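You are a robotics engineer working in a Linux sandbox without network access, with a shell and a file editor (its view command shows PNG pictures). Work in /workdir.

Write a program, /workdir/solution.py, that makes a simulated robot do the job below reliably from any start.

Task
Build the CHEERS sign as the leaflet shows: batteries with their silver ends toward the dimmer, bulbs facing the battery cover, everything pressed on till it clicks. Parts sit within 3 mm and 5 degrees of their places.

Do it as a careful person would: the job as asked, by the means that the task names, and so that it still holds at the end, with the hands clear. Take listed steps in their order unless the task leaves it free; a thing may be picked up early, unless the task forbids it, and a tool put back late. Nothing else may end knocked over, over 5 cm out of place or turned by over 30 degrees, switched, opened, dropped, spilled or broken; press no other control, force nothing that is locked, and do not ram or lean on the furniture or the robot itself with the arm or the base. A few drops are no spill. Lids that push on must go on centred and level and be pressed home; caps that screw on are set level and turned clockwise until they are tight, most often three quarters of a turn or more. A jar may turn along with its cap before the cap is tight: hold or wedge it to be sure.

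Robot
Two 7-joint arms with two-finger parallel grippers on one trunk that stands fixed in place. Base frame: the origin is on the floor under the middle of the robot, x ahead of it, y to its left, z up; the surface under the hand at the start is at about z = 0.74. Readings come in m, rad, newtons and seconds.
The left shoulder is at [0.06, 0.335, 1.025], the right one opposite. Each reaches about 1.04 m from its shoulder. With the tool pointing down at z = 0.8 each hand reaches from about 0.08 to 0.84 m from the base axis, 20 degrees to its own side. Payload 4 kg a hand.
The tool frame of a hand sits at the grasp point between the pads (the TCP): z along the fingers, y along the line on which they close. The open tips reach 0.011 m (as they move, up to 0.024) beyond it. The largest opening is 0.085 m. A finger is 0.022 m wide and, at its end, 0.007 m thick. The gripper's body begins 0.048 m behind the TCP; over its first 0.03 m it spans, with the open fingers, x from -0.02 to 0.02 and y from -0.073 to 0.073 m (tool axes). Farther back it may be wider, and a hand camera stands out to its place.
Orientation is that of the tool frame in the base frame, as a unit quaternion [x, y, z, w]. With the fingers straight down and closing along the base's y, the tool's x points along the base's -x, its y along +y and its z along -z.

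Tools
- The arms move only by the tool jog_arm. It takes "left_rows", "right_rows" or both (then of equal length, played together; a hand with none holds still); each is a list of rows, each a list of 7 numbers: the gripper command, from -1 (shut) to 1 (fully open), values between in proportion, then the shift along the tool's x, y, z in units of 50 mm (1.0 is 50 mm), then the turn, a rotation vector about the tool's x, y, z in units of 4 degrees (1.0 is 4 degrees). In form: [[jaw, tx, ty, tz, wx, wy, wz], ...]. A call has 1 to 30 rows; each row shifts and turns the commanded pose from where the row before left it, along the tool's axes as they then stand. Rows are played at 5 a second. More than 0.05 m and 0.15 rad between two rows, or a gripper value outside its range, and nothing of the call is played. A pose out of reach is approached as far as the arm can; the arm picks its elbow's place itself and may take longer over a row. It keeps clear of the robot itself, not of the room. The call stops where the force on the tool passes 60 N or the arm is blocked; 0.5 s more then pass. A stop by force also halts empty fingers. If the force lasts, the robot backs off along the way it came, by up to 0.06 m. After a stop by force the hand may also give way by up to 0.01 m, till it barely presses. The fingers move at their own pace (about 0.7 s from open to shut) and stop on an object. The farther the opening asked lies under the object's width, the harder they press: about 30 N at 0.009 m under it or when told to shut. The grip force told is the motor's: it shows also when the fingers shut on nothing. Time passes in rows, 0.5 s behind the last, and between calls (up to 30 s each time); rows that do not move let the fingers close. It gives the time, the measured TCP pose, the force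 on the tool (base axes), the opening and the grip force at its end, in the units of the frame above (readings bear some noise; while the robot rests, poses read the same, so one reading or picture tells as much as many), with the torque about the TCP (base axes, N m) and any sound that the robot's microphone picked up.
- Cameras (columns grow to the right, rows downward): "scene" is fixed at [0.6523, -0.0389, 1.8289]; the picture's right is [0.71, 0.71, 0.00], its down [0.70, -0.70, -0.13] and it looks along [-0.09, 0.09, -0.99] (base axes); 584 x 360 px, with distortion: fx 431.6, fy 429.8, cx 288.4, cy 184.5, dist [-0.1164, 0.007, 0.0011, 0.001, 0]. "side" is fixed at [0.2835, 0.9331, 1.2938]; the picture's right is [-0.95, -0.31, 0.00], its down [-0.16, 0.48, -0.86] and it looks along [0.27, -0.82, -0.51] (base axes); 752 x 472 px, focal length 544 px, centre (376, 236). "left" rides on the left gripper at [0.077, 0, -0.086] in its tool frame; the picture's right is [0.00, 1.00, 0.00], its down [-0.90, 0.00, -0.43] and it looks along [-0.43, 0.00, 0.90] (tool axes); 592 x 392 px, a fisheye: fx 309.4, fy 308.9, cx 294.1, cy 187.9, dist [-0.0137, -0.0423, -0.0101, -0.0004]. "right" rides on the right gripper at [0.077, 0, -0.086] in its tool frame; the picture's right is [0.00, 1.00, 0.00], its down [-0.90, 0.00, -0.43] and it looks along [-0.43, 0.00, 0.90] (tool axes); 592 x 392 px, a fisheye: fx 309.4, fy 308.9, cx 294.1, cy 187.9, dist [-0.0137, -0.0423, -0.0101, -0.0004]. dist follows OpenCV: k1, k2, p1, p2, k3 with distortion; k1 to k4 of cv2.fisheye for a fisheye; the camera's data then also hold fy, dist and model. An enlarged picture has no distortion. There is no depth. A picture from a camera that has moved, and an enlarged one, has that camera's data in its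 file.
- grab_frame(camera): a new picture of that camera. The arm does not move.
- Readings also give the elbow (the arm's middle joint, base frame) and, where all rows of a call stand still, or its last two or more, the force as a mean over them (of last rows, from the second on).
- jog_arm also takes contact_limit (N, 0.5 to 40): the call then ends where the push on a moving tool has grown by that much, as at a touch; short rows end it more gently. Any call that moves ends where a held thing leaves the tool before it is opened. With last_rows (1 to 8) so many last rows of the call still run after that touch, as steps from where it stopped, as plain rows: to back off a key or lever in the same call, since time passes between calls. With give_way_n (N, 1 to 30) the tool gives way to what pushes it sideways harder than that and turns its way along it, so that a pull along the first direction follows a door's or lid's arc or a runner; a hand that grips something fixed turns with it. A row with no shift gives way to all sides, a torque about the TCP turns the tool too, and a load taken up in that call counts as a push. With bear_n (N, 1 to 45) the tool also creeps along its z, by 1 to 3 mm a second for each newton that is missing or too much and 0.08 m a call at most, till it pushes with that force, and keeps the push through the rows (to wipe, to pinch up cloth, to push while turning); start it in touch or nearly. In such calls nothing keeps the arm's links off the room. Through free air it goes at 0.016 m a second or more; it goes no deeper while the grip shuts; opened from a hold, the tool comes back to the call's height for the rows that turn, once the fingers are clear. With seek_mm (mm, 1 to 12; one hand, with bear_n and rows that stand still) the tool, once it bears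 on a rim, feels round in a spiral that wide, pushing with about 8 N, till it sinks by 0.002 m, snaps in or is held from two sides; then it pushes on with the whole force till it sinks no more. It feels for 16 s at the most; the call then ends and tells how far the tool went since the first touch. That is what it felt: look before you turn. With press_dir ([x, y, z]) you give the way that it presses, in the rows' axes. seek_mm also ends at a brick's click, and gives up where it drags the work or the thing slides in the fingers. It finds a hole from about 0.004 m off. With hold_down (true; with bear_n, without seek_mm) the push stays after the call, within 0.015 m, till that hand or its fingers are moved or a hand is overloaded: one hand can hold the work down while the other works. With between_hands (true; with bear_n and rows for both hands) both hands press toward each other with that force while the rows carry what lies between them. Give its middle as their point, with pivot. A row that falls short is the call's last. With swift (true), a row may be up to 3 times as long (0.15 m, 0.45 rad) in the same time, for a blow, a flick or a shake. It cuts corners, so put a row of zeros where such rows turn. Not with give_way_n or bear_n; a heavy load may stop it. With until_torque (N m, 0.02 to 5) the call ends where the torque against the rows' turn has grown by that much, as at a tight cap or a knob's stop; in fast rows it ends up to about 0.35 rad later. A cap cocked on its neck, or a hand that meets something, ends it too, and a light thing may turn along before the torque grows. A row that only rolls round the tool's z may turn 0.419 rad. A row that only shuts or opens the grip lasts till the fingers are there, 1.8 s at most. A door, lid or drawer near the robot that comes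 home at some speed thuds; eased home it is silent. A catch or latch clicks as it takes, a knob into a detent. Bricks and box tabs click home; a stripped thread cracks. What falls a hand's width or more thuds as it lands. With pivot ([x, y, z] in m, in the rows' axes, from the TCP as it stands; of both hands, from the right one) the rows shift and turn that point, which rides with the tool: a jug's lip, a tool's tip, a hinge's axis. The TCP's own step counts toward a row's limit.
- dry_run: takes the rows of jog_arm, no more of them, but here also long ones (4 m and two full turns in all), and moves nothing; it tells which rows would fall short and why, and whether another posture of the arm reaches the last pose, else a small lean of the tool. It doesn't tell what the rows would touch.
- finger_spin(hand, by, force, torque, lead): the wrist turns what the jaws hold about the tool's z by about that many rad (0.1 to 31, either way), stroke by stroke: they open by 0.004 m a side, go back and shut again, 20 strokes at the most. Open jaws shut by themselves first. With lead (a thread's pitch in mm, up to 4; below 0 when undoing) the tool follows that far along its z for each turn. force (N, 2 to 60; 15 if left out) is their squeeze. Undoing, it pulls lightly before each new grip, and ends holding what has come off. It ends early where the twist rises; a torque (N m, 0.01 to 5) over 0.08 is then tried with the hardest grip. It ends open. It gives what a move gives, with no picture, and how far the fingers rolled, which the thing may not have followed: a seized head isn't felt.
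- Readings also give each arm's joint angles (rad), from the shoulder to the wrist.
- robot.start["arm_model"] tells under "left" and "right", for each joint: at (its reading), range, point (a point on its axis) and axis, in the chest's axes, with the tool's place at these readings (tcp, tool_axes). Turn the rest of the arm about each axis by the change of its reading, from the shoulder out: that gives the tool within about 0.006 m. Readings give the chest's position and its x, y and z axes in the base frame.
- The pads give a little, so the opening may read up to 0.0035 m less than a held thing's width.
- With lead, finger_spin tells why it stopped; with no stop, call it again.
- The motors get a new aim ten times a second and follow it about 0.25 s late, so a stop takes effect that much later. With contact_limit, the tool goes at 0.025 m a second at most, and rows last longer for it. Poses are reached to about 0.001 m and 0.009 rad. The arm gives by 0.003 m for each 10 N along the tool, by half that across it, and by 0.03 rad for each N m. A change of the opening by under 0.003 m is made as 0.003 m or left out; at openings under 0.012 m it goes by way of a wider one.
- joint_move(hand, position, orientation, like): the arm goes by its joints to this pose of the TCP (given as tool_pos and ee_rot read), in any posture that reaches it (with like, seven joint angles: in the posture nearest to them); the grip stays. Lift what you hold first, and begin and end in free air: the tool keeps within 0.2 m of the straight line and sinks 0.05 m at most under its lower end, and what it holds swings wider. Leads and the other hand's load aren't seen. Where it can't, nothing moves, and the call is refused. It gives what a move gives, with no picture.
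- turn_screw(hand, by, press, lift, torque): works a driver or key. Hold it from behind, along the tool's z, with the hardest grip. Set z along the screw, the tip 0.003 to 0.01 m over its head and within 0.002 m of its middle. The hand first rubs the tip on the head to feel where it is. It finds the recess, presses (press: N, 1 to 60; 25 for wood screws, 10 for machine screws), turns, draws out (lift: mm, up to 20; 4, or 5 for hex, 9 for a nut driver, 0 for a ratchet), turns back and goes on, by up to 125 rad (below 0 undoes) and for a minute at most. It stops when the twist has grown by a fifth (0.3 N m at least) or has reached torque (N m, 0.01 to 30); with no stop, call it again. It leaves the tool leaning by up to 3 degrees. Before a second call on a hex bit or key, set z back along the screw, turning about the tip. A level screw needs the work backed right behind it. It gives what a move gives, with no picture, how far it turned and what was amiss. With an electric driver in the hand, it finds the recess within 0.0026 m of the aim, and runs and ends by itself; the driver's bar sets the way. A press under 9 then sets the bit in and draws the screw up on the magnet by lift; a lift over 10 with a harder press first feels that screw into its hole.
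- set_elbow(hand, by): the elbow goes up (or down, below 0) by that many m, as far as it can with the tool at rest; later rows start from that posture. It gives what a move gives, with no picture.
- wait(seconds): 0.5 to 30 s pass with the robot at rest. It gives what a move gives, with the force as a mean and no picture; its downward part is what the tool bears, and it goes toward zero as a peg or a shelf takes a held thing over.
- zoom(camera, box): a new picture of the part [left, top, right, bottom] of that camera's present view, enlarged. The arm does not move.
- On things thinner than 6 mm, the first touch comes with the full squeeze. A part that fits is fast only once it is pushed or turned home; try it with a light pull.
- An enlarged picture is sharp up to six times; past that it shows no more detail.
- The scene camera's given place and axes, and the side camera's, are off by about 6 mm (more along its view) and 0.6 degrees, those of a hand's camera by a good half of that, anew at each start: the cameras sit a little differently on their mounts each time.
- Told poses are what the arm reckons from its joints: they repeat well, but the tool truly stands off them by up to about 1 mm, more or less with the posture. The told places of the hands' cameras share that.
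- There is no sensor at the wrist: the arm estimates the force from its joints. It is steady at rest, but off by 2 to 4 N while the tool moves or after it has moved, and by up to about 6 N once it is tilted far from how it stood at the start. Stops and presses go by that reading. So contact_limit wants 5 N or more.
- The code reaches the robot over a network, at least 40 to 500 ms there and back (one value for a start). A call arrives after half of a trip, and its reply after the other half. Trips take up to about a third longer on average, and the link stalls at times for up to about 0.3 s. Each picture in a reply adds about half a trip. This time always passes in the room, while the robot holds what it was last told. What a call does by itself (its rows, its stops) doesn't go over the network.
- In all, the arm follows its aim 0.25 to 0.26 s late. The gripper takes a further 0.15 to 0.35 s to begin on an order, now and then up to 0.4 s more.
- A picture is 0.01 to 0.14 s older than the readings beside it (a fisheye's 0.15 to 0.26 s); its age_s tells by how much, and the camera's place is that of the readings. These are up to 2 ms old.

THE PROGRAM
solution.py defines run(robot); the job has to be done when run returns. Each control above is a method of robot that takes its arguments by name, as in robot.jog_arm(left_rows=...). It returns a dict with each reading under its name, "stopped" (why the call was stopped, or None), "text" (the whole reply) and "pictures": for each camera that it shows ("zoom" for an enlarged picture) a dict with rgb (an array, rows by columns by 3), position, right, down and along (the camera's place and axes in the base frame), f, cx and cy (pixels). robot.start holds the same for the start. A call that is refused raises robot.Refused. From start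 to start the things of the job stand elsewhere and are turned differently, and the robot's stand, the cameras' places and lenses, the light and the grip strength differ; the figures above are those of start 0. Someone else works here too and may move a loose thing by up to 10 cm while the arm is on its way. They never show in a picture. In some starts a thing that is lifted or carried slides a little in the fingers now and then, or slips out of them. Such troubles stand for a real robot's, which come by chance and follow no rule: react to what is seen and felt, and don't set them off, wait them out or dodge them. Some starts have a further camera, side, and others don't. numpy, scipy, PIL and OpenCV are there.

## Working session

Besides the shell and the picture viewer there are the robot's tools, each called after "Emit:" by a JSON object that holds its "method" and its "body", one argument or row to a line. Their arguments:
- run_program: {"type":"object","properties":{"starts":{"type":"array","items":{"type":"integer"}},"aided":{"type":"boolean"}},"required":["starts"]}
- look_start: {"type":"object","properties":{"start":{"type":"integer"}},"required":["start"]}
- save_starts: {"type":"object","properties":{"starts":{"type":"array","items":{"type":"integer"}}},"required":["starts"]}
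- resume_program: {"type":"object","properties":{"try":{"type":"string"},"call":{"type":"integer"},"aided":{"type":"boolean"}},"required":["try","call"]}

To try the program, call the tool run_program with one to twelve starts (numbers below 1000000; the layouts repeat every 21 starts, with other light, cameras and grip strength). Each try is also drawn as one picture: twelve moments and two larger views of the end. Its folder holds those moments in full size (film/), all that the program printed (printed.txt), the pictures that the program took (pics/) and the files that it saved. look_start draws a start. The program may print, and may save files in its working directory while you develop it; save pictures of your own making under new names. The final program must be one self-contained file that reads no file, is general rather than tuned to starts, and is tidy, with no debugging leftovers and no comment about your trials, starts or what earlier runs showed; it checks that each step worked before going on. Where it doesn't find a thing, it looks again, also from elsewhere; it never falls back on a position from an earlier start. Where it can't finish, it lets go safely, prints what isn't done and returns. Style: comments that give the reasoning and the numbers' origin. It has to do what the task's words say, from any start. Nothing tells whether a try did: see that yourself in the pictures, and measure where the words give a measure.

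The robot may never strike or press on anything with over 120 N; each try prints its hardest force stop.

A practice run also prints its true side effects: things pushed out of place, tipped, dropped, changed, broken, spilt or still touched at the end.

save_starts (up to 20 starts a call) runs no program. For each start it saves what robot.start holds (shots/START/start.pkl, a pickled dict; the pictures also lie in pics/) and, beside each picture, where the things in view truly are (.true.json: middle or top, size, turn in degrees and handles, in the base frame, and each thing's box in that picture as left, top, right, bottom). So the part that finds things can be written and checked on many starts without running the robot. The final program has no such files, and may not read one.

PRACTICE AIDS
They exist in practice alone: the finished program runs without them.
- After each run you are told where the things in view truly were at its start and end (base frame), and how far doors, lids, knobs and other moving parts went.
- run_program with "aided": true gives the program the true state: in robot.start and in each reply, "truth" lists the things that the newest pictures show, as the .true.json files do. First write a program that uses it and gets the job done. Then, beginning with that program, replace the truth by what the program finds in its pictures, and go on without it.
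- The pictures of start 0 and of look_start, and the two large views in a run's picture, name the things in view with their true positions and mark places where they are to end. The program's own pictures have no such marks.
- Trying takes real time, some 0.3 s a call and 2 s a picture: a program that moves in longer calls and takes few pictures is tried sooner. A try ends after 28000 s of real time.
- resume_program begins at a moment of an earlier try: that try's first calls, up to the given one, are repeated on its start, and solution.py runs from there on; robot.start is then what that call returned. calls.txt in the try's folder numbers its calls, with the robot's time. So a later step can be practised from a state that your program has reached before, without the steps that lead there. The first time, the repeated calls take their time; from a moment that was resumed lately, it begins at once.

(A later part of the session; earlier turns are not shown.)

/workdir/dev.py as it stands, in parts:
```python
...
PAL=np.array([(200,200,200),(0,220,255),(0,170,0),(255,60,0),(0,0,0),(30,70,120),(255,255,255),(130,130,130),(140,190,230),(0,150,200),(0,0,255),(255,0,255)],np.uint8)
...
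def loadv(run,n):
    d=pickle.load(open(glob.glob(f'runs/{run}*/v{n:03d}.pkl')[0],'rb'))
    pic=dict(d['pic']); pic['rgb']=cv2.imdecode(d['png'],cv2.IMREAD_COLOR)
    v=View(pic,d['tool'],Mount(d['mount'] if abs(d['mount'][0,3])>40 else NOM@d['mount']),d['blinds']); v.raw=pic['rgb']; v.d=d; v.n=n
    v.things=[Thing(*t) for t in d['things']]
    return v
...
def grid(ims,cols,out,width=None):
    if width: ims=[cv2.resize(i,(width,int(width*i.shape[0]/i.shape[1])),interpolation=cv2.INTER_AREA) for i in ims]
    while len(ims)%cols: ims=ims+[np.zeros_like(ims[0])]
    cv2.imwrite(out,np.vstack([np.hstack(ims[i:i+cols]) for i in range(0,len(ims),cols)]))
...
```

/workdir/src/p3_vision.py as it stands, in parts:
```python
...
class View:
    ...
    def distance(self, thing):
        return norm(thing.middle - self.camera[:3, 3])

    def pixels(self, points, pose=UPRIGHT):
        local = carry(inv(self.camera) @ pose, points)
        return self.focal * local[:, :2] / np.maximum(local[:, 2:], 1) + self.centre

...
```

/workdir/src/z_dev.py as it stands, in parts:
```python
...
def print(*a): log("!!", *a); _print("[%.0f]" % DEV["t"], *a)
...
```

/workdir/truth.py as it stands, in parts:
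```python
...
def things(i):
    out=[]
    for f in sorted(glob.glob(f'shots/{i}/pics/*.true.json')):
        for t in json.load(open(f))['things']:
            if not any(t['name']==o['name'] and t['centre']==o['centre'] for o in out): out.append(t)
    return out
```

```bash
cd /workdir && cat dev.py sv.py t3.py t7.py truth.py; ls runs runs/012_start0 | head -80
```

```text
import pickle, json, time, sys, glob
exec(''.join(open(f).read() for f in sorted(glob.glob('src/p[1-9]_*.py'))))
np.set_printoptions(precision=2,suppress=True,linewidth=170)
NAME={'battery':'battery','battery cover':'cover','dimmer knob':'knob','shamrock':'shamrock','sign base':'base','cell rest':'rest','leaflet':'leaflet'}
def tthing(t):
    n=NAME.get(t['name']) or t['name'][0].upper()
    T=shift(*np.array(t['centre'])*1000)@turn('z',t['yaw'])
    if n=='leaflet': return Thing(n,shift(t['centre'][0]*1000,t['centre'][1]*1000,740)@turn('z',t['yaw'])@shift(y=-96))
    if n in FIGURES and t['tilt']>45: T=T@turn('x',t['tilt'])
    if n=='battery': T=T@turn('y',90)
    else: T=T@shift(z=-t['size'][2]*500)
    if n=='base': T[2,3]=740
    return Thing(n,T)
def overlay(view,things,scale=1):
    im=np.clip(view.rgb*190,0,255).astype(np.uint8)[:,:,::-1].copy()
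    im=cv2.resize(im,None,fx=scale,fy=scale,interpolation=cv2.INTER_CUBIC)
    d=view.drawing(things)
    for m,col in((view.blind,(255,0,255)),(d[0]==UNKNOWN,(255,128,0))):
        cs,_=cv2.findContours(m.astype(np.uint8),cv2.RETR_LIST,cv2.CHAIN_APPROX_NONE)
        cv2.drawContours(im,[c*scale for c in cs],-1,col,1)
    for t in things:
        P,N,C=view.rim(t,things,d); px=view.pixels(P,t.pose); e=view.edges(px,N,C,3)
        for p,x in zip(px,e): cv2.circle(im,tuple(np.round((p+.5)*scale-.5).astype(int).tolist()),1 if scale>1 else 0,(0,255,0) if abs(x)<1.5 else (0,0,255),-1)
    return im
PAL=np.array([(200,200,200),(0,220,255),(0,170,0),(255,60,0),(0,0,0),(30,70,120),(255,255,255),(130,130,130),(140,190,230),(0,150,200),(0,0,255),(255,0,255)],np.uint8)
def blinds_for(T,w): return [carry(T,block(*b)) for b in finger_boxes(w,fingertip(w))+hand_boxes(w,fingertip(w))[:3]]
def loadv(run,n):
    d=pickle.load(open(glob.glob(f'runs/{run}*/v{n:03d}.pkl')[0],'rb'))
    pic=dict(d['pic']); pic['rgb']=cv2.imdecode(d['png'],cv2.IMREAD_COLOR)
    v=View(pic,d['tool'],Mount(d['mount'] if abs(d['mount'][0,3])>40 else NOM@d['mount']),d['blinds']); v.raw=pic['rgb']; v.d=d; v.n=n
    v.things=[Thing(*t) for t in d['things']]
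    return v
def desc(t):
    up = t.pose[2, :3]
    yaw = heading(t.pose[:3, 2] if t.kind == 'battery' else t.pose[:3, 0])
    return "%s %s yaw %.1f up %s" % (t.kind, t.middle, yaw, np.array2string(up, precision=2))
def grid(ims,cols,out,width=None):
    if width: ims=[cv2.resize(i,(width,int(width*i.shape[0]/i.shape[1])),interpolation=cv2.INTER_AREA) for i in ims]
    while len(ims)%cols: ims=ims+[np.zeros_like(ims[0])]
    cv2.imwrite(out,np.vstack([np.hstack(ims[i:i+cols]) for i in range(0,len(ims),cols)]))
def load008(s,ns=range(1,17)):
    M=pickle.load(open('mounts008.pkl','rb'))[s]; mounts={k:Mount(NOM@p) for k,p in M.items()}; vs=[]
    for n in ns:
        d=pickle.load(open(f'runs/008_start{s}/v{n:03d}.pkl','rb'))
        pic=dict(d['pic']); pic['rgb']=cv2.imdecode(d['png'],cv2.IMREAD_COLOR)
        v=View(pic,d['tool'],mounts[d['side']],d['blinds']); v.raw=pic['rgb']; v.d=d; v.n=n; vs.append(v)
    return vs,[Thing(*t) for t in d['things']]
ST=[1,2,3,4,6,7,8,9,10,11,12]
CN='TABLE YELLOW GREEN BLUE BLACK BROWN CREAM GREY TAN BRASS RED UNKNOWN'.split()
NOM=shift(77,0,-86)@turn('y',-25.45)@turn('z',90)
# show views: python sv.py run n1,n2.. [crop]  -> raw + overlay after re-running nothing (state before the look), held thing posed by tool
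from dev import *
run=sys.argv[1]; ims=[]
for n in eval(sys.argv[2]):
    v=loadv(run,n); th=v.things
    if v.d['held']: i,g,m=v.d['held']; th[i].pose=v.d['tool']@g
    sc=2
    im=overlay(v,th,sc)
    if len(sys.argv)>3:
        x,y,w=eval(sys.argv[3]); im=im[y*sc:(y+w)*sc,x*sc:(x+w)*sc]
    cv2.putText(im,str(n),(5,25),0,.9,(0,255,255),2); ims.append(im)
c=min(len(ims),3 if len(ims) in(5,6,9) else 4); grid(ims,c,'v/a.png',min(1800//c,800))
from dev import *
import truth
ORDER=[("battery",shift(x,y,37)@turn('y',90)) for x,y in HOLDERS]+[("cover",shift(*HOLDERS[1],26)),("knob",shift(*DIMMER,26))]+[(k,shift(*s,26)) for k,s in zip(["shamrock",*"CHEERS","shamrock"],SOCKETS)]
class R: pass
def sim(i,verbose=False,jit=0):
    r=R(); r.start=pickle.load(open(f'shots/{i}/start.pkl','rb'))
    arms=[Arm(r,'left'),Arm(r,'right')]; tb=Table(); tb.things=[tthing(t) for t in truth.things(i)]
    for t in tb.things:
        if t.kind in FIGURES: t.pose=raised(t.pose,740-carry(t.pose,CORNERS[t.kind])[:,2].min())
    tb.base=next((t for t in tb.things if t.kind=='base'),None)
    if tb.base is None:
        tb.base=Thing('base',shift(605,150,740)@turn('z',-90)); tb.things+=[tb.base,Thing('rest',shift(715,150,740)@turn('z',-90))]
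    if jit:
        rng=np.random.default_rng(jit+i)
        for t in tb.loose():
            for _ in range(20):
                a=rng.uniform(0,6.28); P=shift(*(t.middle+rng.uniform(0,100)*np.array([np.cos(a),np.sin(a),0])))@turn('z',rng.uniform(-40,40))@shift(*-t.middle)@t.pose
                if Relief([o for o in tb.things if o is not t],1).clearance(P,thing_skin(t.kind))>-3 and rng.random()<.3 and P[0,3]<tb.base.pose[0,3]+230: t.pose=P; break
    pl=Planner(arms,tb)
    for a in arms: a.joints=pl.PARKED
    out=[];t0=time.time();tmax=0;trav=0;nl=0
    for kind,seat in ORDER:
        s=kind[:3]+':'
        for n in range(6):
            t1=time.time(); m=pl.plan(kind,tb.base.pose@seat); tmax=max(tmax,time.time()-t1)
            if m is None: s+='FAIL'; break
            g=m.grasp; a=g.arm; o=pl.other(a)
            try:
                w=[o.joints]+pl.way(o,pl.PARKED,gripper_skin(85,0),pl.airspace()); o.joints=pl.PARKED; trav+=abs(np.diff(w,axis=0)).max(1).sum()
                w=[a.joints]+pl.way(a,g.joints,g.skin,pl.airspace()); a.joints=g.joints; trav+=abs(np.diff(w,axis=0)).max(1).sum(); nl+=len(w)-1
                w=[a.joints]+pl.way(a,m.joints,g.laden_skin,pl.airspace(g.thing)); a.joints=m.joints; trav+=abs(np.diff(w,axis=0)).max(1).sum(); nl+=len(w)-1
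            except Setback:
                s+='NOWAY'; print('noway',kind,a.side,'o',o.joints,'a',a.joints,'pick',g.joints,'put',m.joints,'\n',o.chain(o.joints)[1][0][[3,6,9]].round().tolist(),a.chain(a.joints)[1][0][[3,6,9]].round().tolist(),tb.base.pose[:2,3])
                return
            lean=np.degrees(np.arcsin(abs(g.tool[2,1])))
            s+=('' if g.thing.kind==kind else '('+g.thing.kind+')')+a.side[0].upper()+str(PINCHES[g.thing.kind].index(g.pinch))+('/%d'%round(lean) if lean>3 else '')+{7:'',5:'t',3.5:'T',2.5:'TT'}.get((g.opening-g.pinch.width)/2,'')
            if verbose: print(kind,a.side,g.pinch,'slant',round(slant(g.tool)),round(slant(m.target@inv(g.grip))),g.thing.middle,Thing(g.thing.kind,m.target).middle,g.joints,m.joints)
            g.thing.pose=m.target
            if m.final: g.thing.seat=seat; break
        out.append(s)
    print(i,' '.join(out),'| %.0fs max %.1f trav %.0f legs %d'%(time.time()-t0,tmax,trav/.33,nl),flush=True)
if __name__=='__main__':
    for i in eval(sys.argv[1]): sim(i,len(sys.argv)>2 and sys.argv[2]=='v',int(sys.argv[3]) if len(sys.argv)>3 else 0)
from dev import *
import truth
JJ=[]
def cmp(tb,T):
    miss=[];used=set();errs=[]
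    for t in T:
        if t.kind in('leaflet',): continue
        c=[x for x in tb.things if x.kind==t.kind and norm(x.middle-t.middle)<12]
        if not c: miss.append(desc(t)); continue
        x=c[0]; used.add(x)
        if t.kind=='battery': a=angle(x.pose[:3,2],t.pose[:3,2])
        else: a=min(norm(untwist(inv(x.pose@w)@t.pose)[3:]) for w in twins(t.kind))
        JJ.append(x.sided) if x.kind in REVERSALS and x.sided==0 and print('unsided',desc(x)) else 0; errs.append((norm((x.middle-t.middle)),a))
        if a>6 or errs[-1][0]>5: print('    OFF',desc(x),'true',desc(t))
    for m in miss: print('    MISS',m)
    for x in tb.things:
        if x not in used and x.kind!='leaflet': print('    FALSE',desc(x))
    print('    err max',np.max(errs,0),'mean',np.mean(errs,0))
if __name__=='__main__':
  for s in eval(sys.argv[1]):
    vs,T=load008(s); T=[tthing(t) for t in truth.things(s)]; tb=Table(); t0=time.time()
    ok=tb.find_base(vs[0]); b=next(t for t in T if t.kind=='base')
    print(s,ok,untwist(inv(b.pose)@tb.base.pose),'%.1f'%(time.time()-t0),)
    t0=time.time(); lf=sighted_leaflet(vs[8],vs[9],tb.base); tl=[t for t in T if t.kind=='leaflet']
    0 and print('    leaflet',lf and (lf.pose[:2,3],heading(lf.pose[:3,0])),tl and (tl[0].pose[:2,3],heading(tl[0].pose[:3,0])),'%.1f'%(time.time()-t0))
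    if lf: tb.things.append(lf)
    t0=time.time()
    for v in vs[10:]:
        before=list(tb.things); tb.follow_base(v); tb.update(v)
        for t in before:
            if t not in tb.things: print('    v%d lost'%v.n,desc(t),np.round(v.judge(t,tb.things+[t]),2))
    print('    t %.1f'%(time.time()-t0)); cmp(tb,T)
import json,glob,numpy as np
def things(i):
    out=[]
    for f in sorted(glob.glob(f'shots/{i}/pics/*.true.json')):
        for t in json.load(open(f))['things']:
            if not any(t['name']==o['name'] and t['centre']==o['centre'] for o in out): out.append(t)
    return out
runs:
002_start0
003_start0
004_start0
005_start0
006_start0
007_start0
008_start1
008_start10
008_start11
008_start12
008_start2
008_start3
008_start4
008_start5
008_start6
008_start7
008_start8
008_start9
009_start0
010_start0
011_start0
012_start0

runs/012_start0:
calls.txt
film
film.png
log.txt
pics
printed.txt
solution.py
v001.pkl
v002.pkl
v003.pkl
v004.pkl
v005.pkl
v006.pkl
v007.pkl
v008.pkl
v009.pkl
v010.pkl
v011.pkl
v012.pkl
v013.pkl
v014.pkl
v015.pkl
v016.pkl
v017.pkl
v018.pkl
v019.pkl
v020.pkl
v021.pkl
v022.pkl
v023.pkl
v024.pkl
v025.pkl
v026.pkl
v027.pkl
v028.pkl
v029.pkl
v030.pkl
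v031.pkl
v032.pkl
v033.pkl
v034.pkl
v035.pkl
v036.pkl
v037.pkl
v038.pkl
v039.pkl
v040.pkl
v041.pkl
v042.pkl
v043.pkl
v044.pkl
v045.pkl
v046.pkl
v047.pkl
v048.pkl
```

```bash
cd /workdir && cat runs/012_start0/log.txt | cut -c1-220 | head -230
```

```text
[  46.0] calibrated right [ 3.18 -0.31 -3.64  0.03  0.17  0.31] base [554.6 150.3 762.5] yaw -89.9 up [0. 0. 1.]
[  78.3] calibrated left [ 1.48  2.68 -6.97  0.14 -0.03  0.03] base [554.8 150.2 762.5] yaw -90.0 up [0. 0. 1.]
[  94.2] leaflet [820.8 164.9 740. ] -92.98586178991762
[ 104.5]    v11  + new battery [632.4  61.9 747. ] yaw -112.2 up [-1.  0. -0.] 1.00 0.93
[ 104.5]    v11  + new rest [664.7 150.4 743. ] yaw 89.9 up [0. 0. 1.] 1.00 0.74
[ 104.5]    v11  + new cover [729.   32.4 751.5] yaw 100.1 up [0. 0. 1.] 1.00 0.73
[ 108.3]    v12  + new R [595.2 516.2 750.6] yaw 72.4 up [ 0.    1.   -0.03] 1.00 0.88
[ 108.3]    v12  + new E [721.2 401.7 750.6] yaw 33.0 up [ 0.    1.   -0.03] 1.00 0.88
[ 108.3]    v12  + new battery [576.1 433.7 747. ] yaw 122.5 up [-1.  0.  0.] 1.00 0.97
[ 118.2]    v14  + new C [427.6 -22.1 750.6] yaw 163.3 up [ 0.    1.   -0.03] 1.00 0.87
[ 118.2]    v14  + new shamrock [ 474.7 -129.2  750.7] yaw -90.9 up [ 0.    1.   -0.03] 1.00 0.94
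[ 118.2]    v14  + new battery [437.1 149.4 747. ] yaw -66.3 up [-1.  0.  0.] 1.00 0.95
[ 118.2]    v14  + new knob [462.2  77.  748.6] yaw 7.9 up [0. 0. 1.] 1.00 0.90
[ 125.2]    v15  + new E [ 580.4 -292.   750.6] yaw -112.9 up [ 0.    1.   -0.03] 1.00 0.89
[ 125.2]    v15  + new shamrock [ 344.6 -157.1  750.7] yaw 92.5 up [ 0.    1.   -0.03] 1.00 0.92
[ 131.3]    v16  * moved cover [728.9  28.8 751.5] yaw 100.2 up [0. 0. 1.] [-0.1 -3.7  0. ]
[ 131.3] TAKE left battery [437.1 149.4 747. ] yaw -66.3 up [-1.  0.  0.] pinch 0 slant 0 lean 0 open 28
[ 139.6]    v17  base True [-0.2  1.2  0.   0.   0.  -0. ] 0.19 0.68
[ 139.6]    v17  - lost knob [462.7  76.4 748.6] yaw 10.9 up [0. 0. 1.]
[ 139.6]    v17  + new knob [462.7  76.4 748.6] yaw 10.6 up [0. 0. 1.] 1.00 0.80
[ 148.9]       lower h 0.1 False err [ 0.1 -0.5] [ 0.2  0.  -0.2]
[ 151.9]  FIT battery
[ 155.9]    v18  grip [-0.4  0.1 19.1] d [0.1 0.1 0. ] [ 0.   1.3 -0. ] 0.40 0.93 w 14.0
[ 161.8]       lower h 0.1 False err [-0.1 -0.4] [-0.1  0.1  0.2]
[ 162.9]    v19  grip [-0.5  0.1 19.1] d [-0.   0.1  0. ] [0.  0.1 0. ] 0.40 0.97 w 14.0
[ 166.3]       ~ jog_arm {'contact_limit': 6} stopped in row 8 (left hand): touch
[ 166.3]       lower h 8.7 False err [0.1 0.7] [-0.   0.  -0.1]
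[ 168.9]       ~ jog_arm {'bear_n': 25} heard: snap
[ 168.9]       press 25 {} True [ 0.5  1.  -1.7]
[ 173.4]    v20  seated? [0.1 0.9 0.4] [-1.3 -0.  -0.2] 0.74 0.98
[ 173.4] TAKE left battery [577.  433.9 747. ] yaw 122.6 up [-1.  0.  0.] pinch 0 slant 8 lean 0 open 28
[ 187.3]       lower h -0.8 False err [-0.   0.4] [ 0.1 -0.3 -0.4]
[ 190.5]  FIT battery
[ 200.1]    v22  grip [-0.3  0.1 19.5] d [-0.6  0.1  0. ] [ 0.  -0.4  0. ] 0.40 0.96 w 14.0
[ 206.3]       lower h -0.7 False err [0.1 0.4] [ 0.1  0.2 -0.3]
[ 207.4]    v23  grip [-0.4 -0.  19.5] d [-0.1 -0.1  0. ] [ 0.  -0.2 -0. ] 0.36 0.96 w 14.0
[ 211.3]       ~ jog_arm {'contact_limit': 6} stopped in row 9 (left hand): touch
[ 211.3]       lower h 4.4 False err [ 0.  -0.2] [ 0.2 -0.1 -0.3]
[ 213.9]       ~ jog_arm {'bear_n': 25} heard: snap
[ 213.9]       press 25 {} True [ 0.2 -0.4 -0.9]
[ 218.7]    v24  seated? [-0.1  0.6  0.5] [-0.4  0.  -0.4] 0.72 0.88
[ 218.7] TAKE left battery [632.9  61.1 747. ] yaw -109.3 up [-1.  0. -0.] pinch 0 slant 0 lean 0 open 19
[ 229.2]    v25  - lost cover [729.5  34.4 755.7] yaw 100.1 up [ 0.01 -0.24  0.97]
[ 238.4]       lower h -0.2 False err [ 0.1 -0.4] [ 0.1 -0.2 -0.1]
[ 241.4]  FIT battery
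[ 244.7]    v26  grip [-0.5  0.  18.8] d [-0.8  0.   0. ] [ 0.  -0.7 -0. ] 0.40 0.96 w 14.0
[ 250.8]       lower h 0.2 False err [-0.1 -0.3] [-0.1  0.  -0.3]
[ 251.9]    v27  grip [-0.5  0.  18.8] d [-0. -0.  0.] [ 0.  -0.3  0. ] 0.40 0.96 w 14.0
[ 255.9]       ~ jog_arm {'contact_limit': 6} stopped in row 9 (left hand): touch
[ 255.9]       lower h 4.3 False err [-0.  -0.5] [ 0.3 -0.2  0.2]
[ 258.5]       ~ jog_arm {'bear_n': 25} heard: snap
[ 258.5]       press 25 {} True [ 0.1 -0.5 -1.5]
[ 263.3]    v28  seated? [-0.   0.7  0.7] [-0.3  0.   0.1] 0.78 0.91
[ 286.4]    v31  + new cover [728.9  32.9 751.5] yaw 100.2 up [0. 0. 1.] 1.00 0.74
[ 286.4] TAKE left cover [728.9  32.9 751.5] yaw 100.2 up [0. 0. 1.] pinch 0 slant 16 lean 0 open 45
[ 302.7]       lower h 0.5 False err [-0.2 -1.1] [-0.2 -0.   0.4]
[ 306.2]  FIT cover
[ 310.7]    v33  grip [-0.6  0.2 15.6] d [ 0.5  0.2 -0. ] [-0.1 -0.9  0.2] 0.61 0.99 w 31.1
[ 315.8]       lower h 0.3 False err [ 0.6 -0.9] [-0.1 -0.  -0.3]
[ 316.9]    v34  grip [-1.  -0.2 15.6] d [-0.3 -0.4 -0. ] [-0.1  0.7  0.1] 0.59 1.00 w 30.8
[ 321.2]       ~ jog_arm {'contact_limit': 6} stopped in row 11 (left hand): touch
[ 321.2]       lower h 1.7 False err [-0.6 -0.1] [0.1 0.1 0. ]
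[ 323.8]       ~ jog_arm {'bear_n': 25} heard: snap
[ 323.8]       press 25 {} True [-0.1  0.3  0.5]
[ 328.8]    v35  seated? [ 0.2 -0.1 -1.8] [-1.2  0.1 -0.1] 0.69 1.00
[ 328.8] TAKE left knob [463.   76.6 748.6] yaw 14.0 up [0. 0. 1.] pinch 0 slant 0 lean 0 open 36
[ 343.0]       lower h -0.1 False err [-0.9  0.4] [-0.1  0.2 -0.2]
[ 346.3]  FIT knob
[ 349.2]    v37  grip [-1.1 -0.1 16.9] d [-0.5 -0.1 -0. ] [-0.  -1.7 -0. ] 0.42 0.16 w 22.7
[ 355.4]       lower h 0.2 False err [ 0.  -0.6] [ 0.2  0.  -0.3]
[ 356.5]    v38  grip [-1.1 -0.  16.9] d [0.  0.1 0. ] [-0.  -0.6 -0. ] 0.38 0.14 w 22.7
[ 359.9]       lower h 1.6 False err [-0.6 -0.1] [-0.4 -0.2  0.1]
[ 362.5]       ~ jog_arm {'bear_n': 25} heard: snap
[ 362.5]       press 25 {} True [-0.4  0.2 -2.7]
[ 367.1]    v39  seated? [-0.8 -0.3  0.8] [ 0.3 -1.   0. ] 0.54 0.94
[ 367.1] TAKE right shamrock [ 475.4 -128.6  750.7] yaw -90.5 up [ 0.    1.   -0.03] pinch 1 slant 33 lean 0 open 61
[ 392.5]       lower h 0.0 False err [ 0.  -0.2] [ 0.2  0.1 -0.1]
[ 396.3]  PUT shamrock [405.7 190.4 776.5] yaw 180.0 up [0. 0. 1.]
[ 413.3]    v41  grip [-0.5  0.1 17.9] d [-0.5  0.1 -0. ] [ 0.1 -0.   0. ] 0.82 0.70 w 47.3
[ 422.7]       ~ jog_arm {'contact_limit': 6} stopped in row 11 (right hand): touch
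[ 422.7]       lower h 3.4 False err [1.1 1. ] [ 0.2 -0.4 -0. ]
[ 425.9] TAKE left shamrock [405.7 190.4 776.5] yaw 180.0 up [0. 0. 1.] pinch 0 slant 0 lean 0 open 32
[ 438.9]    v42  + new S [423.7 298.1 750.6] yaw -56.3 up [ 0.    1.   -0.03] 0.96 0.88
[ 448.9]       lower h -0.3 False err [-0.7  0.1] [-0.  -0.1 -0.1]
[ 452.1]  FIT shamrock
[ 457.4]    v43  base True [ 0.4 -3.3  0.   0.   0.  -0. ] 0.24 0.93
[ 457.4]    v43  grip [ 0.1  0.9 13.9] d [-0.6  0.9  0. ] [-0.   0.9  0. ] 0.31 0.95 w 17.5
[ 457.4]    v43  + new H [660.7 314.5 750.6] yaw -93.6 up [-0.    1.   -0.03] 1.00 0.92
[ 464.7]       lower h -0.4 False err [-0.2  1. ] [ 0.1 -0.1 -0.1]
[ 465.8]    v44  grip [-0.2  1.1 13.9] d [-0.3  0.2  0. ] [ 0.  -0.6  0. ] 0.31 0.96 w 17.5
[ 469.3]       lower h 1.5 False err [-0.  -0.2] [ 0.2 -0.2  0.2]
[ 471.9]       ~ jog_arm {'bear_n': 25} heard: snap
[ 471.9]       press 25 {} True [0.5 0.3 0.1]
[ 476.6]    v45  seated? [-0.1  0.8 -0.1] [ 1.5 -0.2  0.3] 0.40 0.95
[ 476.6] TAKE right C [428.4 -22.5 750.6] yaw 162.6 up [ 0.    1.   -0.03] pinch 1 slant 33 lean 0 open 61
[ 496.6]       lower h 0.2 False err [-0.5 -0.8] [-0.2 -0.  -0.3]
[ 500.4]  PUT C [404.8 189.5 778. ] yaw 180.0 up [0. 0. 1.]
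[ 510.3]    v47  base True [-1.2  2.8  0.   0.   0.   0.2] 0.17 0.95
[ 510.3]    v47  grip [ 3.1  0.2 19.1] d [2.2 0.2 1.5] [0.1 5.1 0. ] 0.78 0.81 w 46.9
[ 518.8]       ~ jog_arm {'contact_limit': 6} stopped in row 10 (right hand): touch
[ 520.2]       ~ jog_arm {'contact_limit': 6} stopped in row 3 (right hand): touch
[ 520.2]       lower h 6.2 False err [0.1 0.7] [ 0.4 -0.1  0.2]
[ 523.8] TAKE left C [404.8 189.5 778. ] yaw 180.0 up [0. 0. 1.] pinch 0 slant 0 lean 0 open 32
[ 545.8]       lower h -0.6 False err [0.4 0. ] [ 0.1  0.1 -0.2]
[ 548.8]  FIT C
[ 554.4]    v49  base True [ 0.3 -3.   0.   0.   0.   0. ] 0.28 0.90
[ 554.4]    v49  grip [-1.3  0.7 18.6] d [-0.9  0.7  5. ] [-0.1 -0.1 -0. ] 0.33 0.98 w 17.5
[ 561.8]       lower h -0.1 False err [-0.2  0.6] [-0.2 -0.  -0.3]
[ 562.9]    v50  grip [-1.7  0.7 18.6] d [-0.3  0.   0. ] [-0.1  0.9 -0. ] 0.31 0.98 w 17.5
[ 566.9]       ~ jog_arm {'contact_limit': 6} stopped in row 8 (left hand): touch
[ 566.9]       lower h 0.7 False err [-0.2 -1.6] [0.2 0.3 0.3]
[ 569.5]       ~ jog_arm {'bear_n': 25} heard: snap
[ 569.5]       press 25 {} True [ 0.  -2.4 -4.9]
[ 574.5]    v51  seated? [ 0.  -0.6 -2.7] [ 1.2 -1.   0.9] 0.47 0.94
[ 574.5] TAKE left H [661.  314.4 750.6] yaw -93.5 up [-0.    1.   -0.03] pinch 1 slant 0 lean -0 open 61
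[ 585.6]    v52  - lost H [660.7 314.4 750.6] yaw -93.5 up [-0.    1.   -0.03]
[ 585.6] !! Setback: the H is not where it was
[ 592.3]    v53  + new H [645.9 315.7 750.6] yaw 86.7 up [ 0.    1.   -0.03] 1.00 0.85
[ 592.3] TAKE left H [645.9 315.7 750.6] yaw 86.7 up [ 0.    1.   -0.03] pinch 1 slant 0 lean 0 open 54
[ 602.3]    v54  base True [ 0.7  0.3  0.   0.   0.  -0.2] 0.16 0.63
[ 613.1]       lower h 0.2 False err [0.3 0.5] [-0.  -0.5 -0.3]
[ 617.0]  PUT H [374.2 230.1 750.6] yaw 60.0 up [ 0.    1.   -0.03]
[ 623.2]    v55  grip [-1.9 -0.1 13.7] d [-1.6 -0.1  0.1] [-0.   1.3 -0. ] 0.79 0.45 w 44.1
[ 632.1]       ~ jog_arm {'contact_limit': 6} stopped in row 11 (left hand): touch
[ 632.1]       lower h 3.8 False err [ 0.3 -0.3] [-0.1 -0.4 -0.1]
[ 635.1] TAKE left H [374.2 230.1 750.6] yaw 60.0 up [ 0.    1.   -0.03] pinch 1 slant 6 lean -6 open 61
[ 639.7]    v56  - lost H [376.3 228.8 750.6] yaw 60.4 up [ 0.    1.   -0.03]
[ 639.7]    v56  + new H [389.4 221.4 750.6] yaw -119.6 up [ 0.    1.   -0.03] 1.00 0.92
[ 639.7] !! Setback: the H lies otherwise than was thought
[ 639.7] TAKE left H [389.4 221.4 750.6] yaw -119.6 up [ 0.    1.   -0.03] pinch 1 slant 0 lean 0 open 61
[ 654.7]       lower h -0.2 False err [ 0.5 -0.3] [-0.2 -0.2 -0.2]
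[ 658.5]  PUT H [404.5 189.4 750.6] yaw 180.0 up [ 0.    1.   -0.03]
[ 663.1]    v58  grip [-1.  -0.1 13.2] d [-0.4 -0.1 -0. ] [-0.1 -1.3  0.1] 0.65 0.88 w 46.9
[ 671.4]       ~ jog_arm {'contact_limit': 6} stopped in row 10 (left hand): touch
[ 671.4]       lower h 4.2 False err [ 0.2 -0.7] [ 0.3 -0.1  0. ]
[ 674.5] TAKE left H [404.5 189.4 750.6] yaw 180.0 up [ 0.    1.   -0.03] pinch 1 slant 33 lean 0 open 61
[ 682.5]    v59  base True [ 1.6  3.7  0.   0.   0.  -0.4] 0.16 0.95
[ 691.2]       lower h 0.3 False err [-0.5 -0. ] [-0.2  0.4 -0.1]
[ 695.0]  PUT H [404.5 229.4 778. ] yaw 180.0 up [0. 0. 1.]
[ 705.7]    v60  grip [-0.9  0.1 18.1] d [-1.1  0.1  0. ] [0.  0.1 0.2] 0.81 0.83 w 46.9
[ 714.5]       ~ jog_arm {'contact_limit': 6} stopped in row 11 (left hand): touch
[ 714.5]       lower h 3.6 False err [ 0.1 -0.6] [ 0.  -0.  -0.1]
[ 718.1] TAKE left H [404.5 229.4 778. ] yaw 180.0 up [0. 0. 1.] pinch 0 slant 0 lean 0 open 32
[ 730.1]    v61  * moved H [400.8 229.2 778. ] yaw 179.4 up [0. 0. 1.] [-3.7 -0.3  0. ]
[ 739.3]       lower h -0.1 False err [-0.4  0.2] [-0.1 -0.1 -0.3]
[ 742.6]  FIT H
[ 748.8]    v62  base True [-0.9 -3.1  0.   0.   0.  -0. ] 0.27 0.83
[ 748.8]    v62  grip [-0.6  0.6 16.8] d [-1.   0.6  2.7] [-0.1  7.   0. ] 0.38 0.92 w 17.5
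[ 758.5]       lower h -0.5 False err [-0.4  0.3] [ 0.1  0.1 -0.3]
[ 759.6]    v63  grip [-0.7  0.6 16.8] d [-0.1  0.  -0. ] [ 0. -0. -0.] 0.22 0.98 w 17.5
[ 763.2]       lower h 1.1 False err [-0.2  0.7] [-0.   0.   0.2]
[ 765.8]       ~ jog_arm {'bear_n': 25} heard: snap
[ 765.8]       press 25 {} True [ 0.2 -3.7 -3.2]
[ 770.4]    v64  seated? [-0.2 -2.  -2.7] [ 0.8  0.4 -0. ] 0.32 0.95
[ 770.4] !! Setback: the H is not in its place
[ 772.2] TAKE left H [581.6 227.9 801.3] yaw -90.0 up [-0.01 -0.01  1.  ] pinch 0 slant 0 lean -0 open 32
[ 776.0]    v65  + new knob [636.8 251.6 748.6] yaw -3.8 up [0. 0. 1.] 1.00 0.62
[ 788.4]       lower h -0.0 False err [-0. -0.] [ 0.1 -0.2  0. ]
[ 792.3]  FIT H
[ 794.4]    v66  base False [0. 0. 0. 0. 0. 0.] 0.27 0.25
[ 820.7] !! Setback: the base is not to be seen
[ 820.7]  FIT H
[ 828.3]    v73  base False [0. 0. 0. 0. 0. 0.] 0.27 0.22
[ 856.7] !! Setback: the base is not to be seen
[ 856.7]  FIT H
[ 865.0]    v80  base False [0. 0. 0. 0. 0. 0.] 0.27 0.20
[ 892.7] !! Setback: the base is not to be seen
[ 892.7]  FIT H
[ 900.3]    v87  base False [0. 0. 0. 0. 0. 0.] 0.26 0.20
[ 928.3] !! Setback: the base is not to be seen
[ 928.3]  FIT H
[ 936.5]    v94  base False [0. 0. 0. 0. 0. 0.] 0.27 0.20
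[ 964.6] !! Setback: the base is not to be seen
[ 964.6]  FIT H
[ 972.8]    v101  base False [0. 0. 0. 0. 0. 0.] 0.27 0.17
[ 999.5] !! Setback: the base is not to be seen
[ 999.5]  FIT H
[1007.8]    v108  base False [0. 0. 0. 0. 0. 0.] 0.27 0.17
[1036.0] !! Setback: the base is not to be seen
[1036.0]  FIT H
[1043.7]    v115  base False [0. 0. 0. 0. 0. 0.] 0.27 0.17
[1071.0] !! Setback: the base is not to be seen
[1071.0]  FIT H
[1079.3]    v122  base True [0. 0. 0. 0. 0. 0.] 0.26 0.18
[1079.3]    v122  grip [ 1.9 -0.6 14.1] d [ 1.9 -0.6 -0. ] [ 0.   0.3 -0. ] 0.34 0.20 w 17.5
[1079.3]    v122  - lost knob [636.6 252.3 748.6] yaw -5.7 up [0. 0. 1.]
[1083.0]       ~ jog_arm {'contact_limit': 6} stopped in row 4 (left hand): touch
[1089.7]       ~ jog_arm {'contact_limit': 6} stopped in row 7 (left hand): touch
[1091.5]       lower h 0.8 False err [ 0.8 -0. ] [-0.4  0.2 -0.2]
[1092.7]    v123  base True [-1.1  1.3  0.   0.   0.  -0.7] 0.17 0.70
[1092.7]    v123  grip [ 3.8 -0.4 11.7] d [ 1.9  0.2 -2.3] [0.  1.5 0. ] 0.26 0.50 w 17.5
[1096.3]       ~ jog_arm {'contact_limit': 6} stopped in row 6 (left hand): touch
[1097.5]       ~ jog_arm {'contact_limit': 6} stopped in row 3 (left hand): touch
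[1097.5]       lower h 13.4 False err [0.6 0.6] [-0.6  0.4  0.1]
[1114.8]       ~ jog_arm {'bear_n': 25, 'seek_mm': 3} the left tool went since the first touch: [-0.0027, -0.0003, 0.0001]
[1114.8]       press 25 {'seek_mm': 3} False [-1.9  0.2 13. ]
[1117.6]    v124  grip [ 3.4 -0.  12.1] d [-0.4  0.4  0.4] [-0.  0.  0.] 0.25 0.59 w 17.5
[1120.7]       ~ jog_arm {'contact_limit': 6} stopped in row 4 (left hand): touch
[1120.7]       lower h 13.7 False err [0.2 0.5] [-0.5  0.   0.7]
[1137.9]       ~ jog_arm {'bear_n': 30, 'seek_mm': 4} the left tool went since the first touch: [-0.0026, -0.0021, 0.0]
[1137.9]       press 30 {'seek_mm': 4} False [-1.1 -2.  12.9]
[1140.0]    v125  base True [-0.   0.3  0.   0.   0.   1. ] 0.17 0.70
[1140.0]    v125  grip [ 4.  -0.5 11.9] d [ 0.6 -0.4 -0.2] [ 0.   1.4 -0. ] 0.24 0.68 w 17.5
[1140.0]    v125  + new knob [636.5 247.9 748.6] yaw 11.5 up [0. 0. 1.] 0.96 0.62
[1143.9]       ~ jog_arm {'contact_limit': 6} stopped in row 4 (left hand): touch
[1143.9]       lower h 13.5 False err [ 0.2 -0.1] [-0.2 -0.2  0.3]
[1161.1]       ~ jog_arm {'bear_n': 35, 'seek_mm': 5} the left tool went since the first touch: [-0.0007, -0.006, 0.0007]
[1161.1]       press 35 {'seek_mm': 5} False [ 0.  -6.4 13.8]
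[1161.9] !! Setback: the H does not click home
[1161.9] !! Not fitted: H, E, E, R, S, shamrock
[1172.6] !! END pictures 125
```

View /workdir/runs/012_start0/film.png

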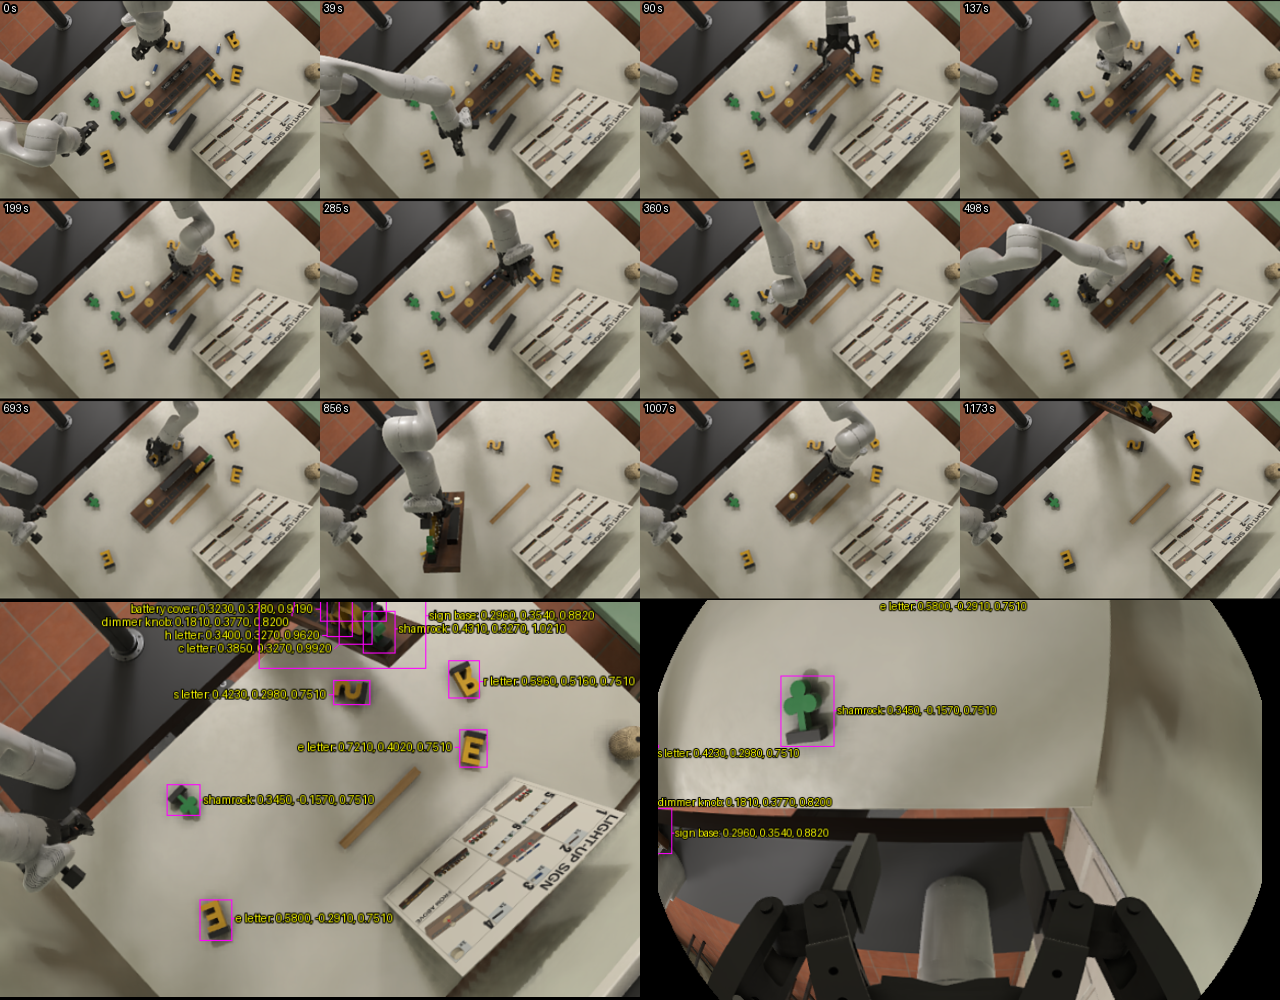

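```bash
cd /workdir && export OMP_NUM_THREADS=1 && cp -r src src_012 && python - <<'E'
from dev import *
ims=[]
for n in (41,47,58,60,42,48,61,64):
    v=loadv('012',n)
    a=cv2.cvtColor(v.raw,cv2.COLOR_RGB2BGR); b=PAL[v.colours]
    ims+= [a,b]
    print(n,v.raw.shape)
grid(ims,4,'v/a.png',440)
E
```

```text
41 (592, 592, 3)
47 (592, 592, 3)
58 (592, 592, 3)
60 (592, 592, 3)
42 (592, 592, 3)
48 (592, 592, 3)
61 (592, 592, 3)
64 (592, 592, 3)
```

View /workdir/v/a.png

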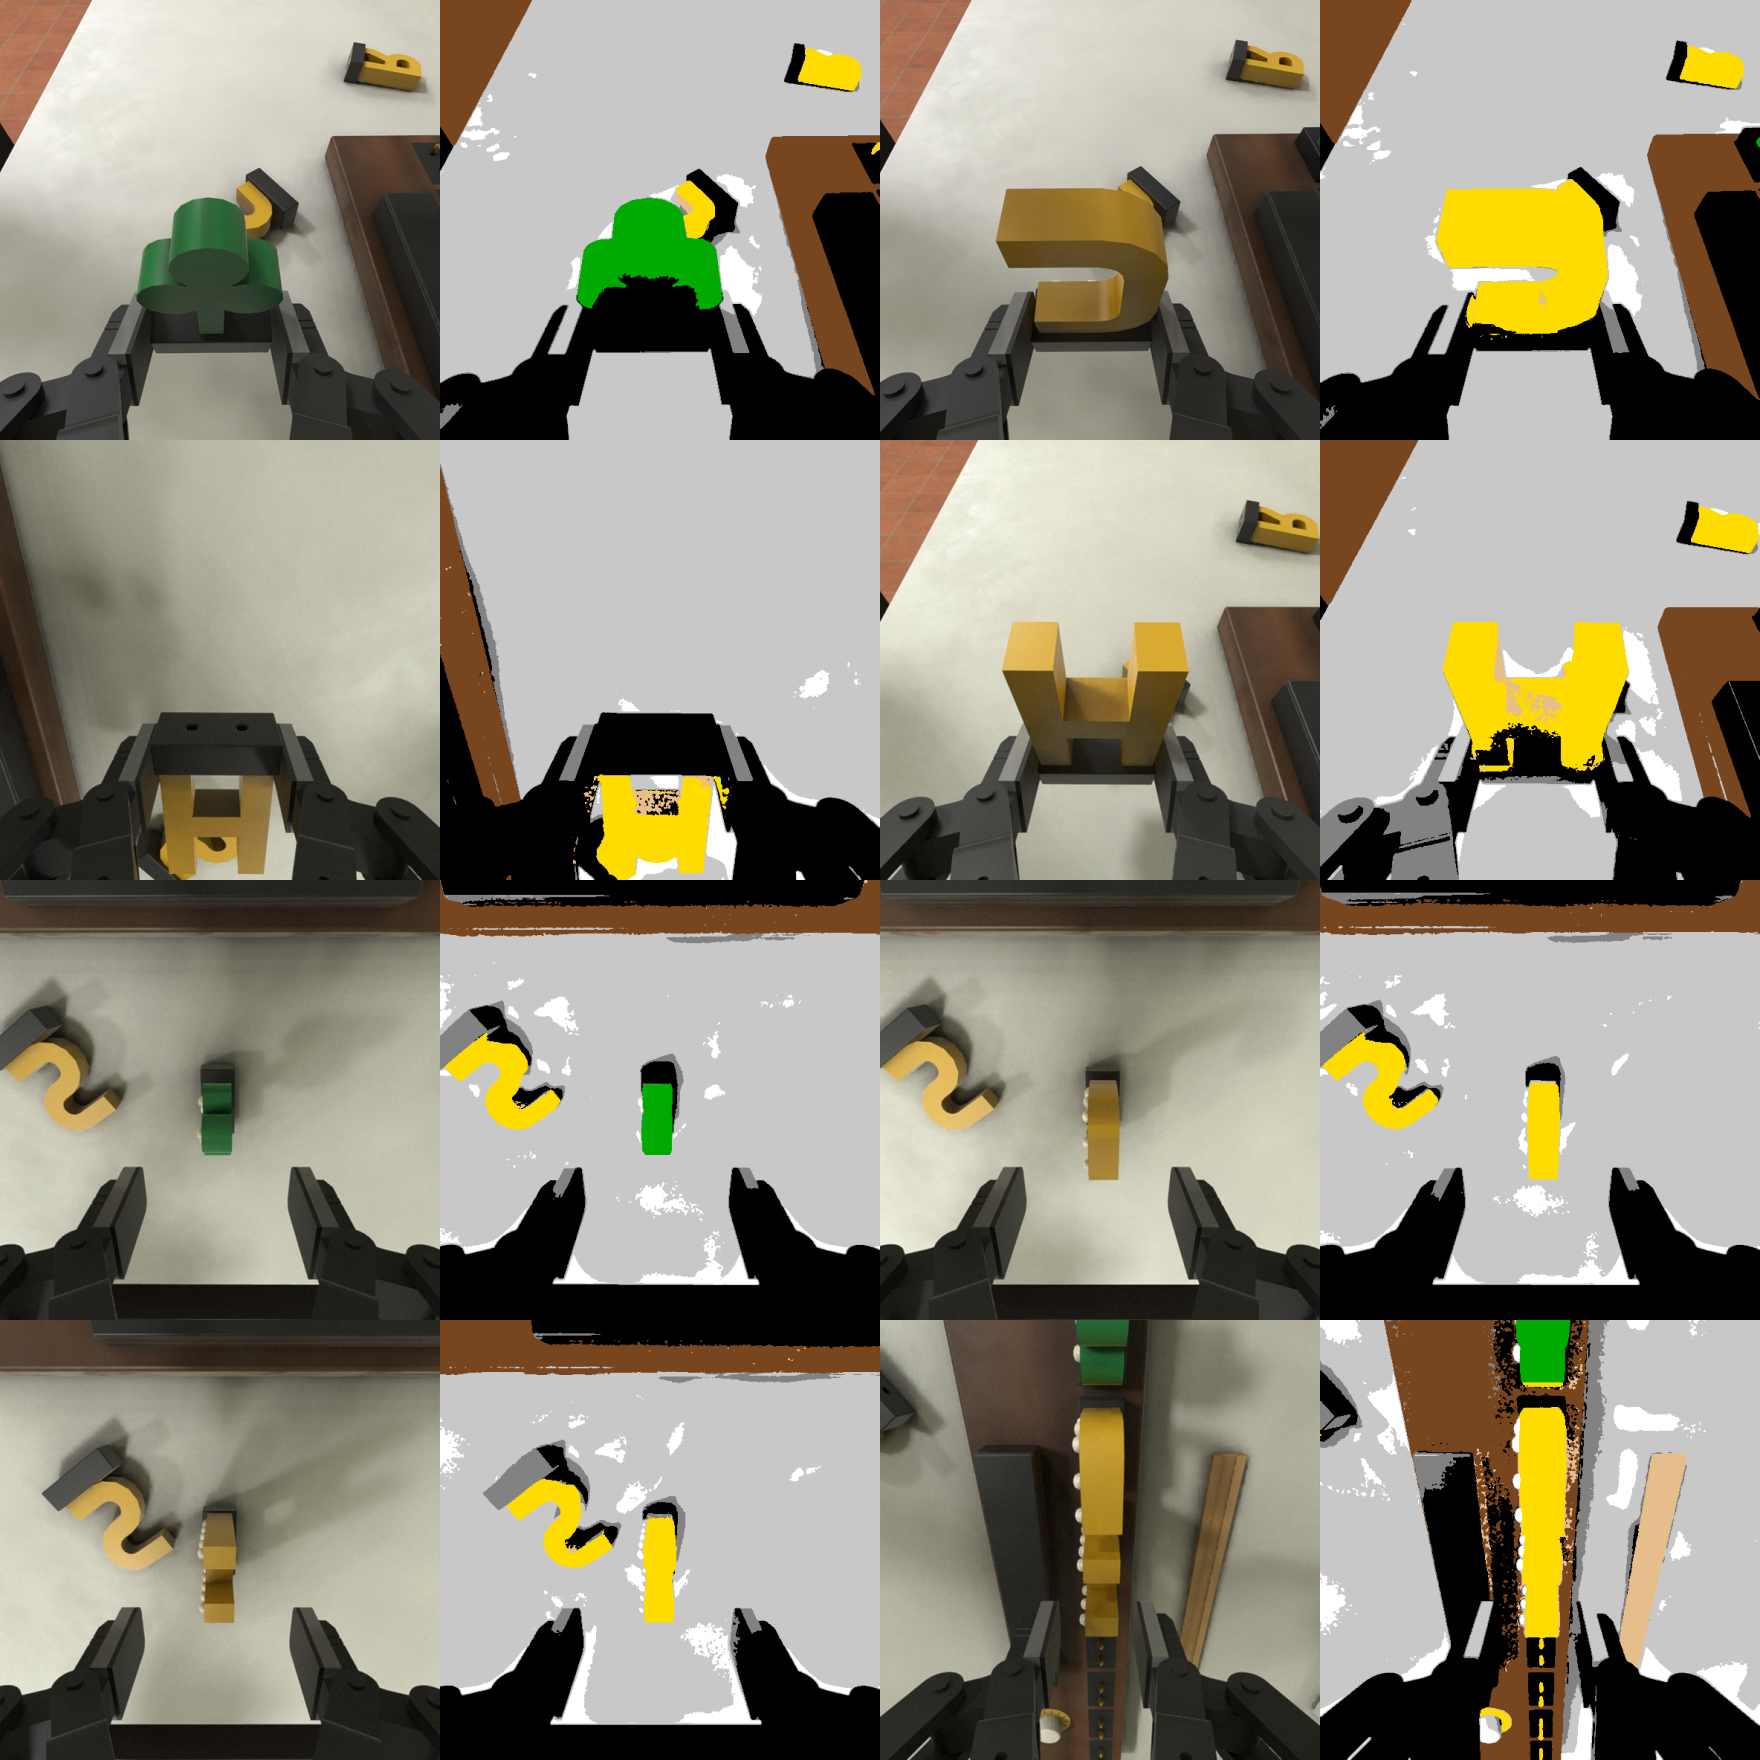

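```bash
cd /workdir && export OMP_NUM_THREADS=1 && python - <<'E'
from dev import *
ims=[]
for n in (17,36,37,38,39,64):
    v=loadv('012',n)
    k=[t for t in v.things if t.kind=='knob'][0]
    if v.d['held']: i,g,m=v.d['held']; v.things[i].pose=v.d['tool']@g
    c=v.pixels(k.middle)[0].astype(int); r=int(25*v.focal/v.distance(k))
    a=cv2.cvtColor(v.raw,cv2.COLOR_RGB2BGR)
    a=cv2.getRectSubPix(a,(2*r,2*r),tuple(map(float,c))); ims.append(cv2.resize(a,(400,400),interpolation=cv2.INTER_CUBIC))
grid(ims,3,'v/a.png')
E
```

```text
(no output)
```

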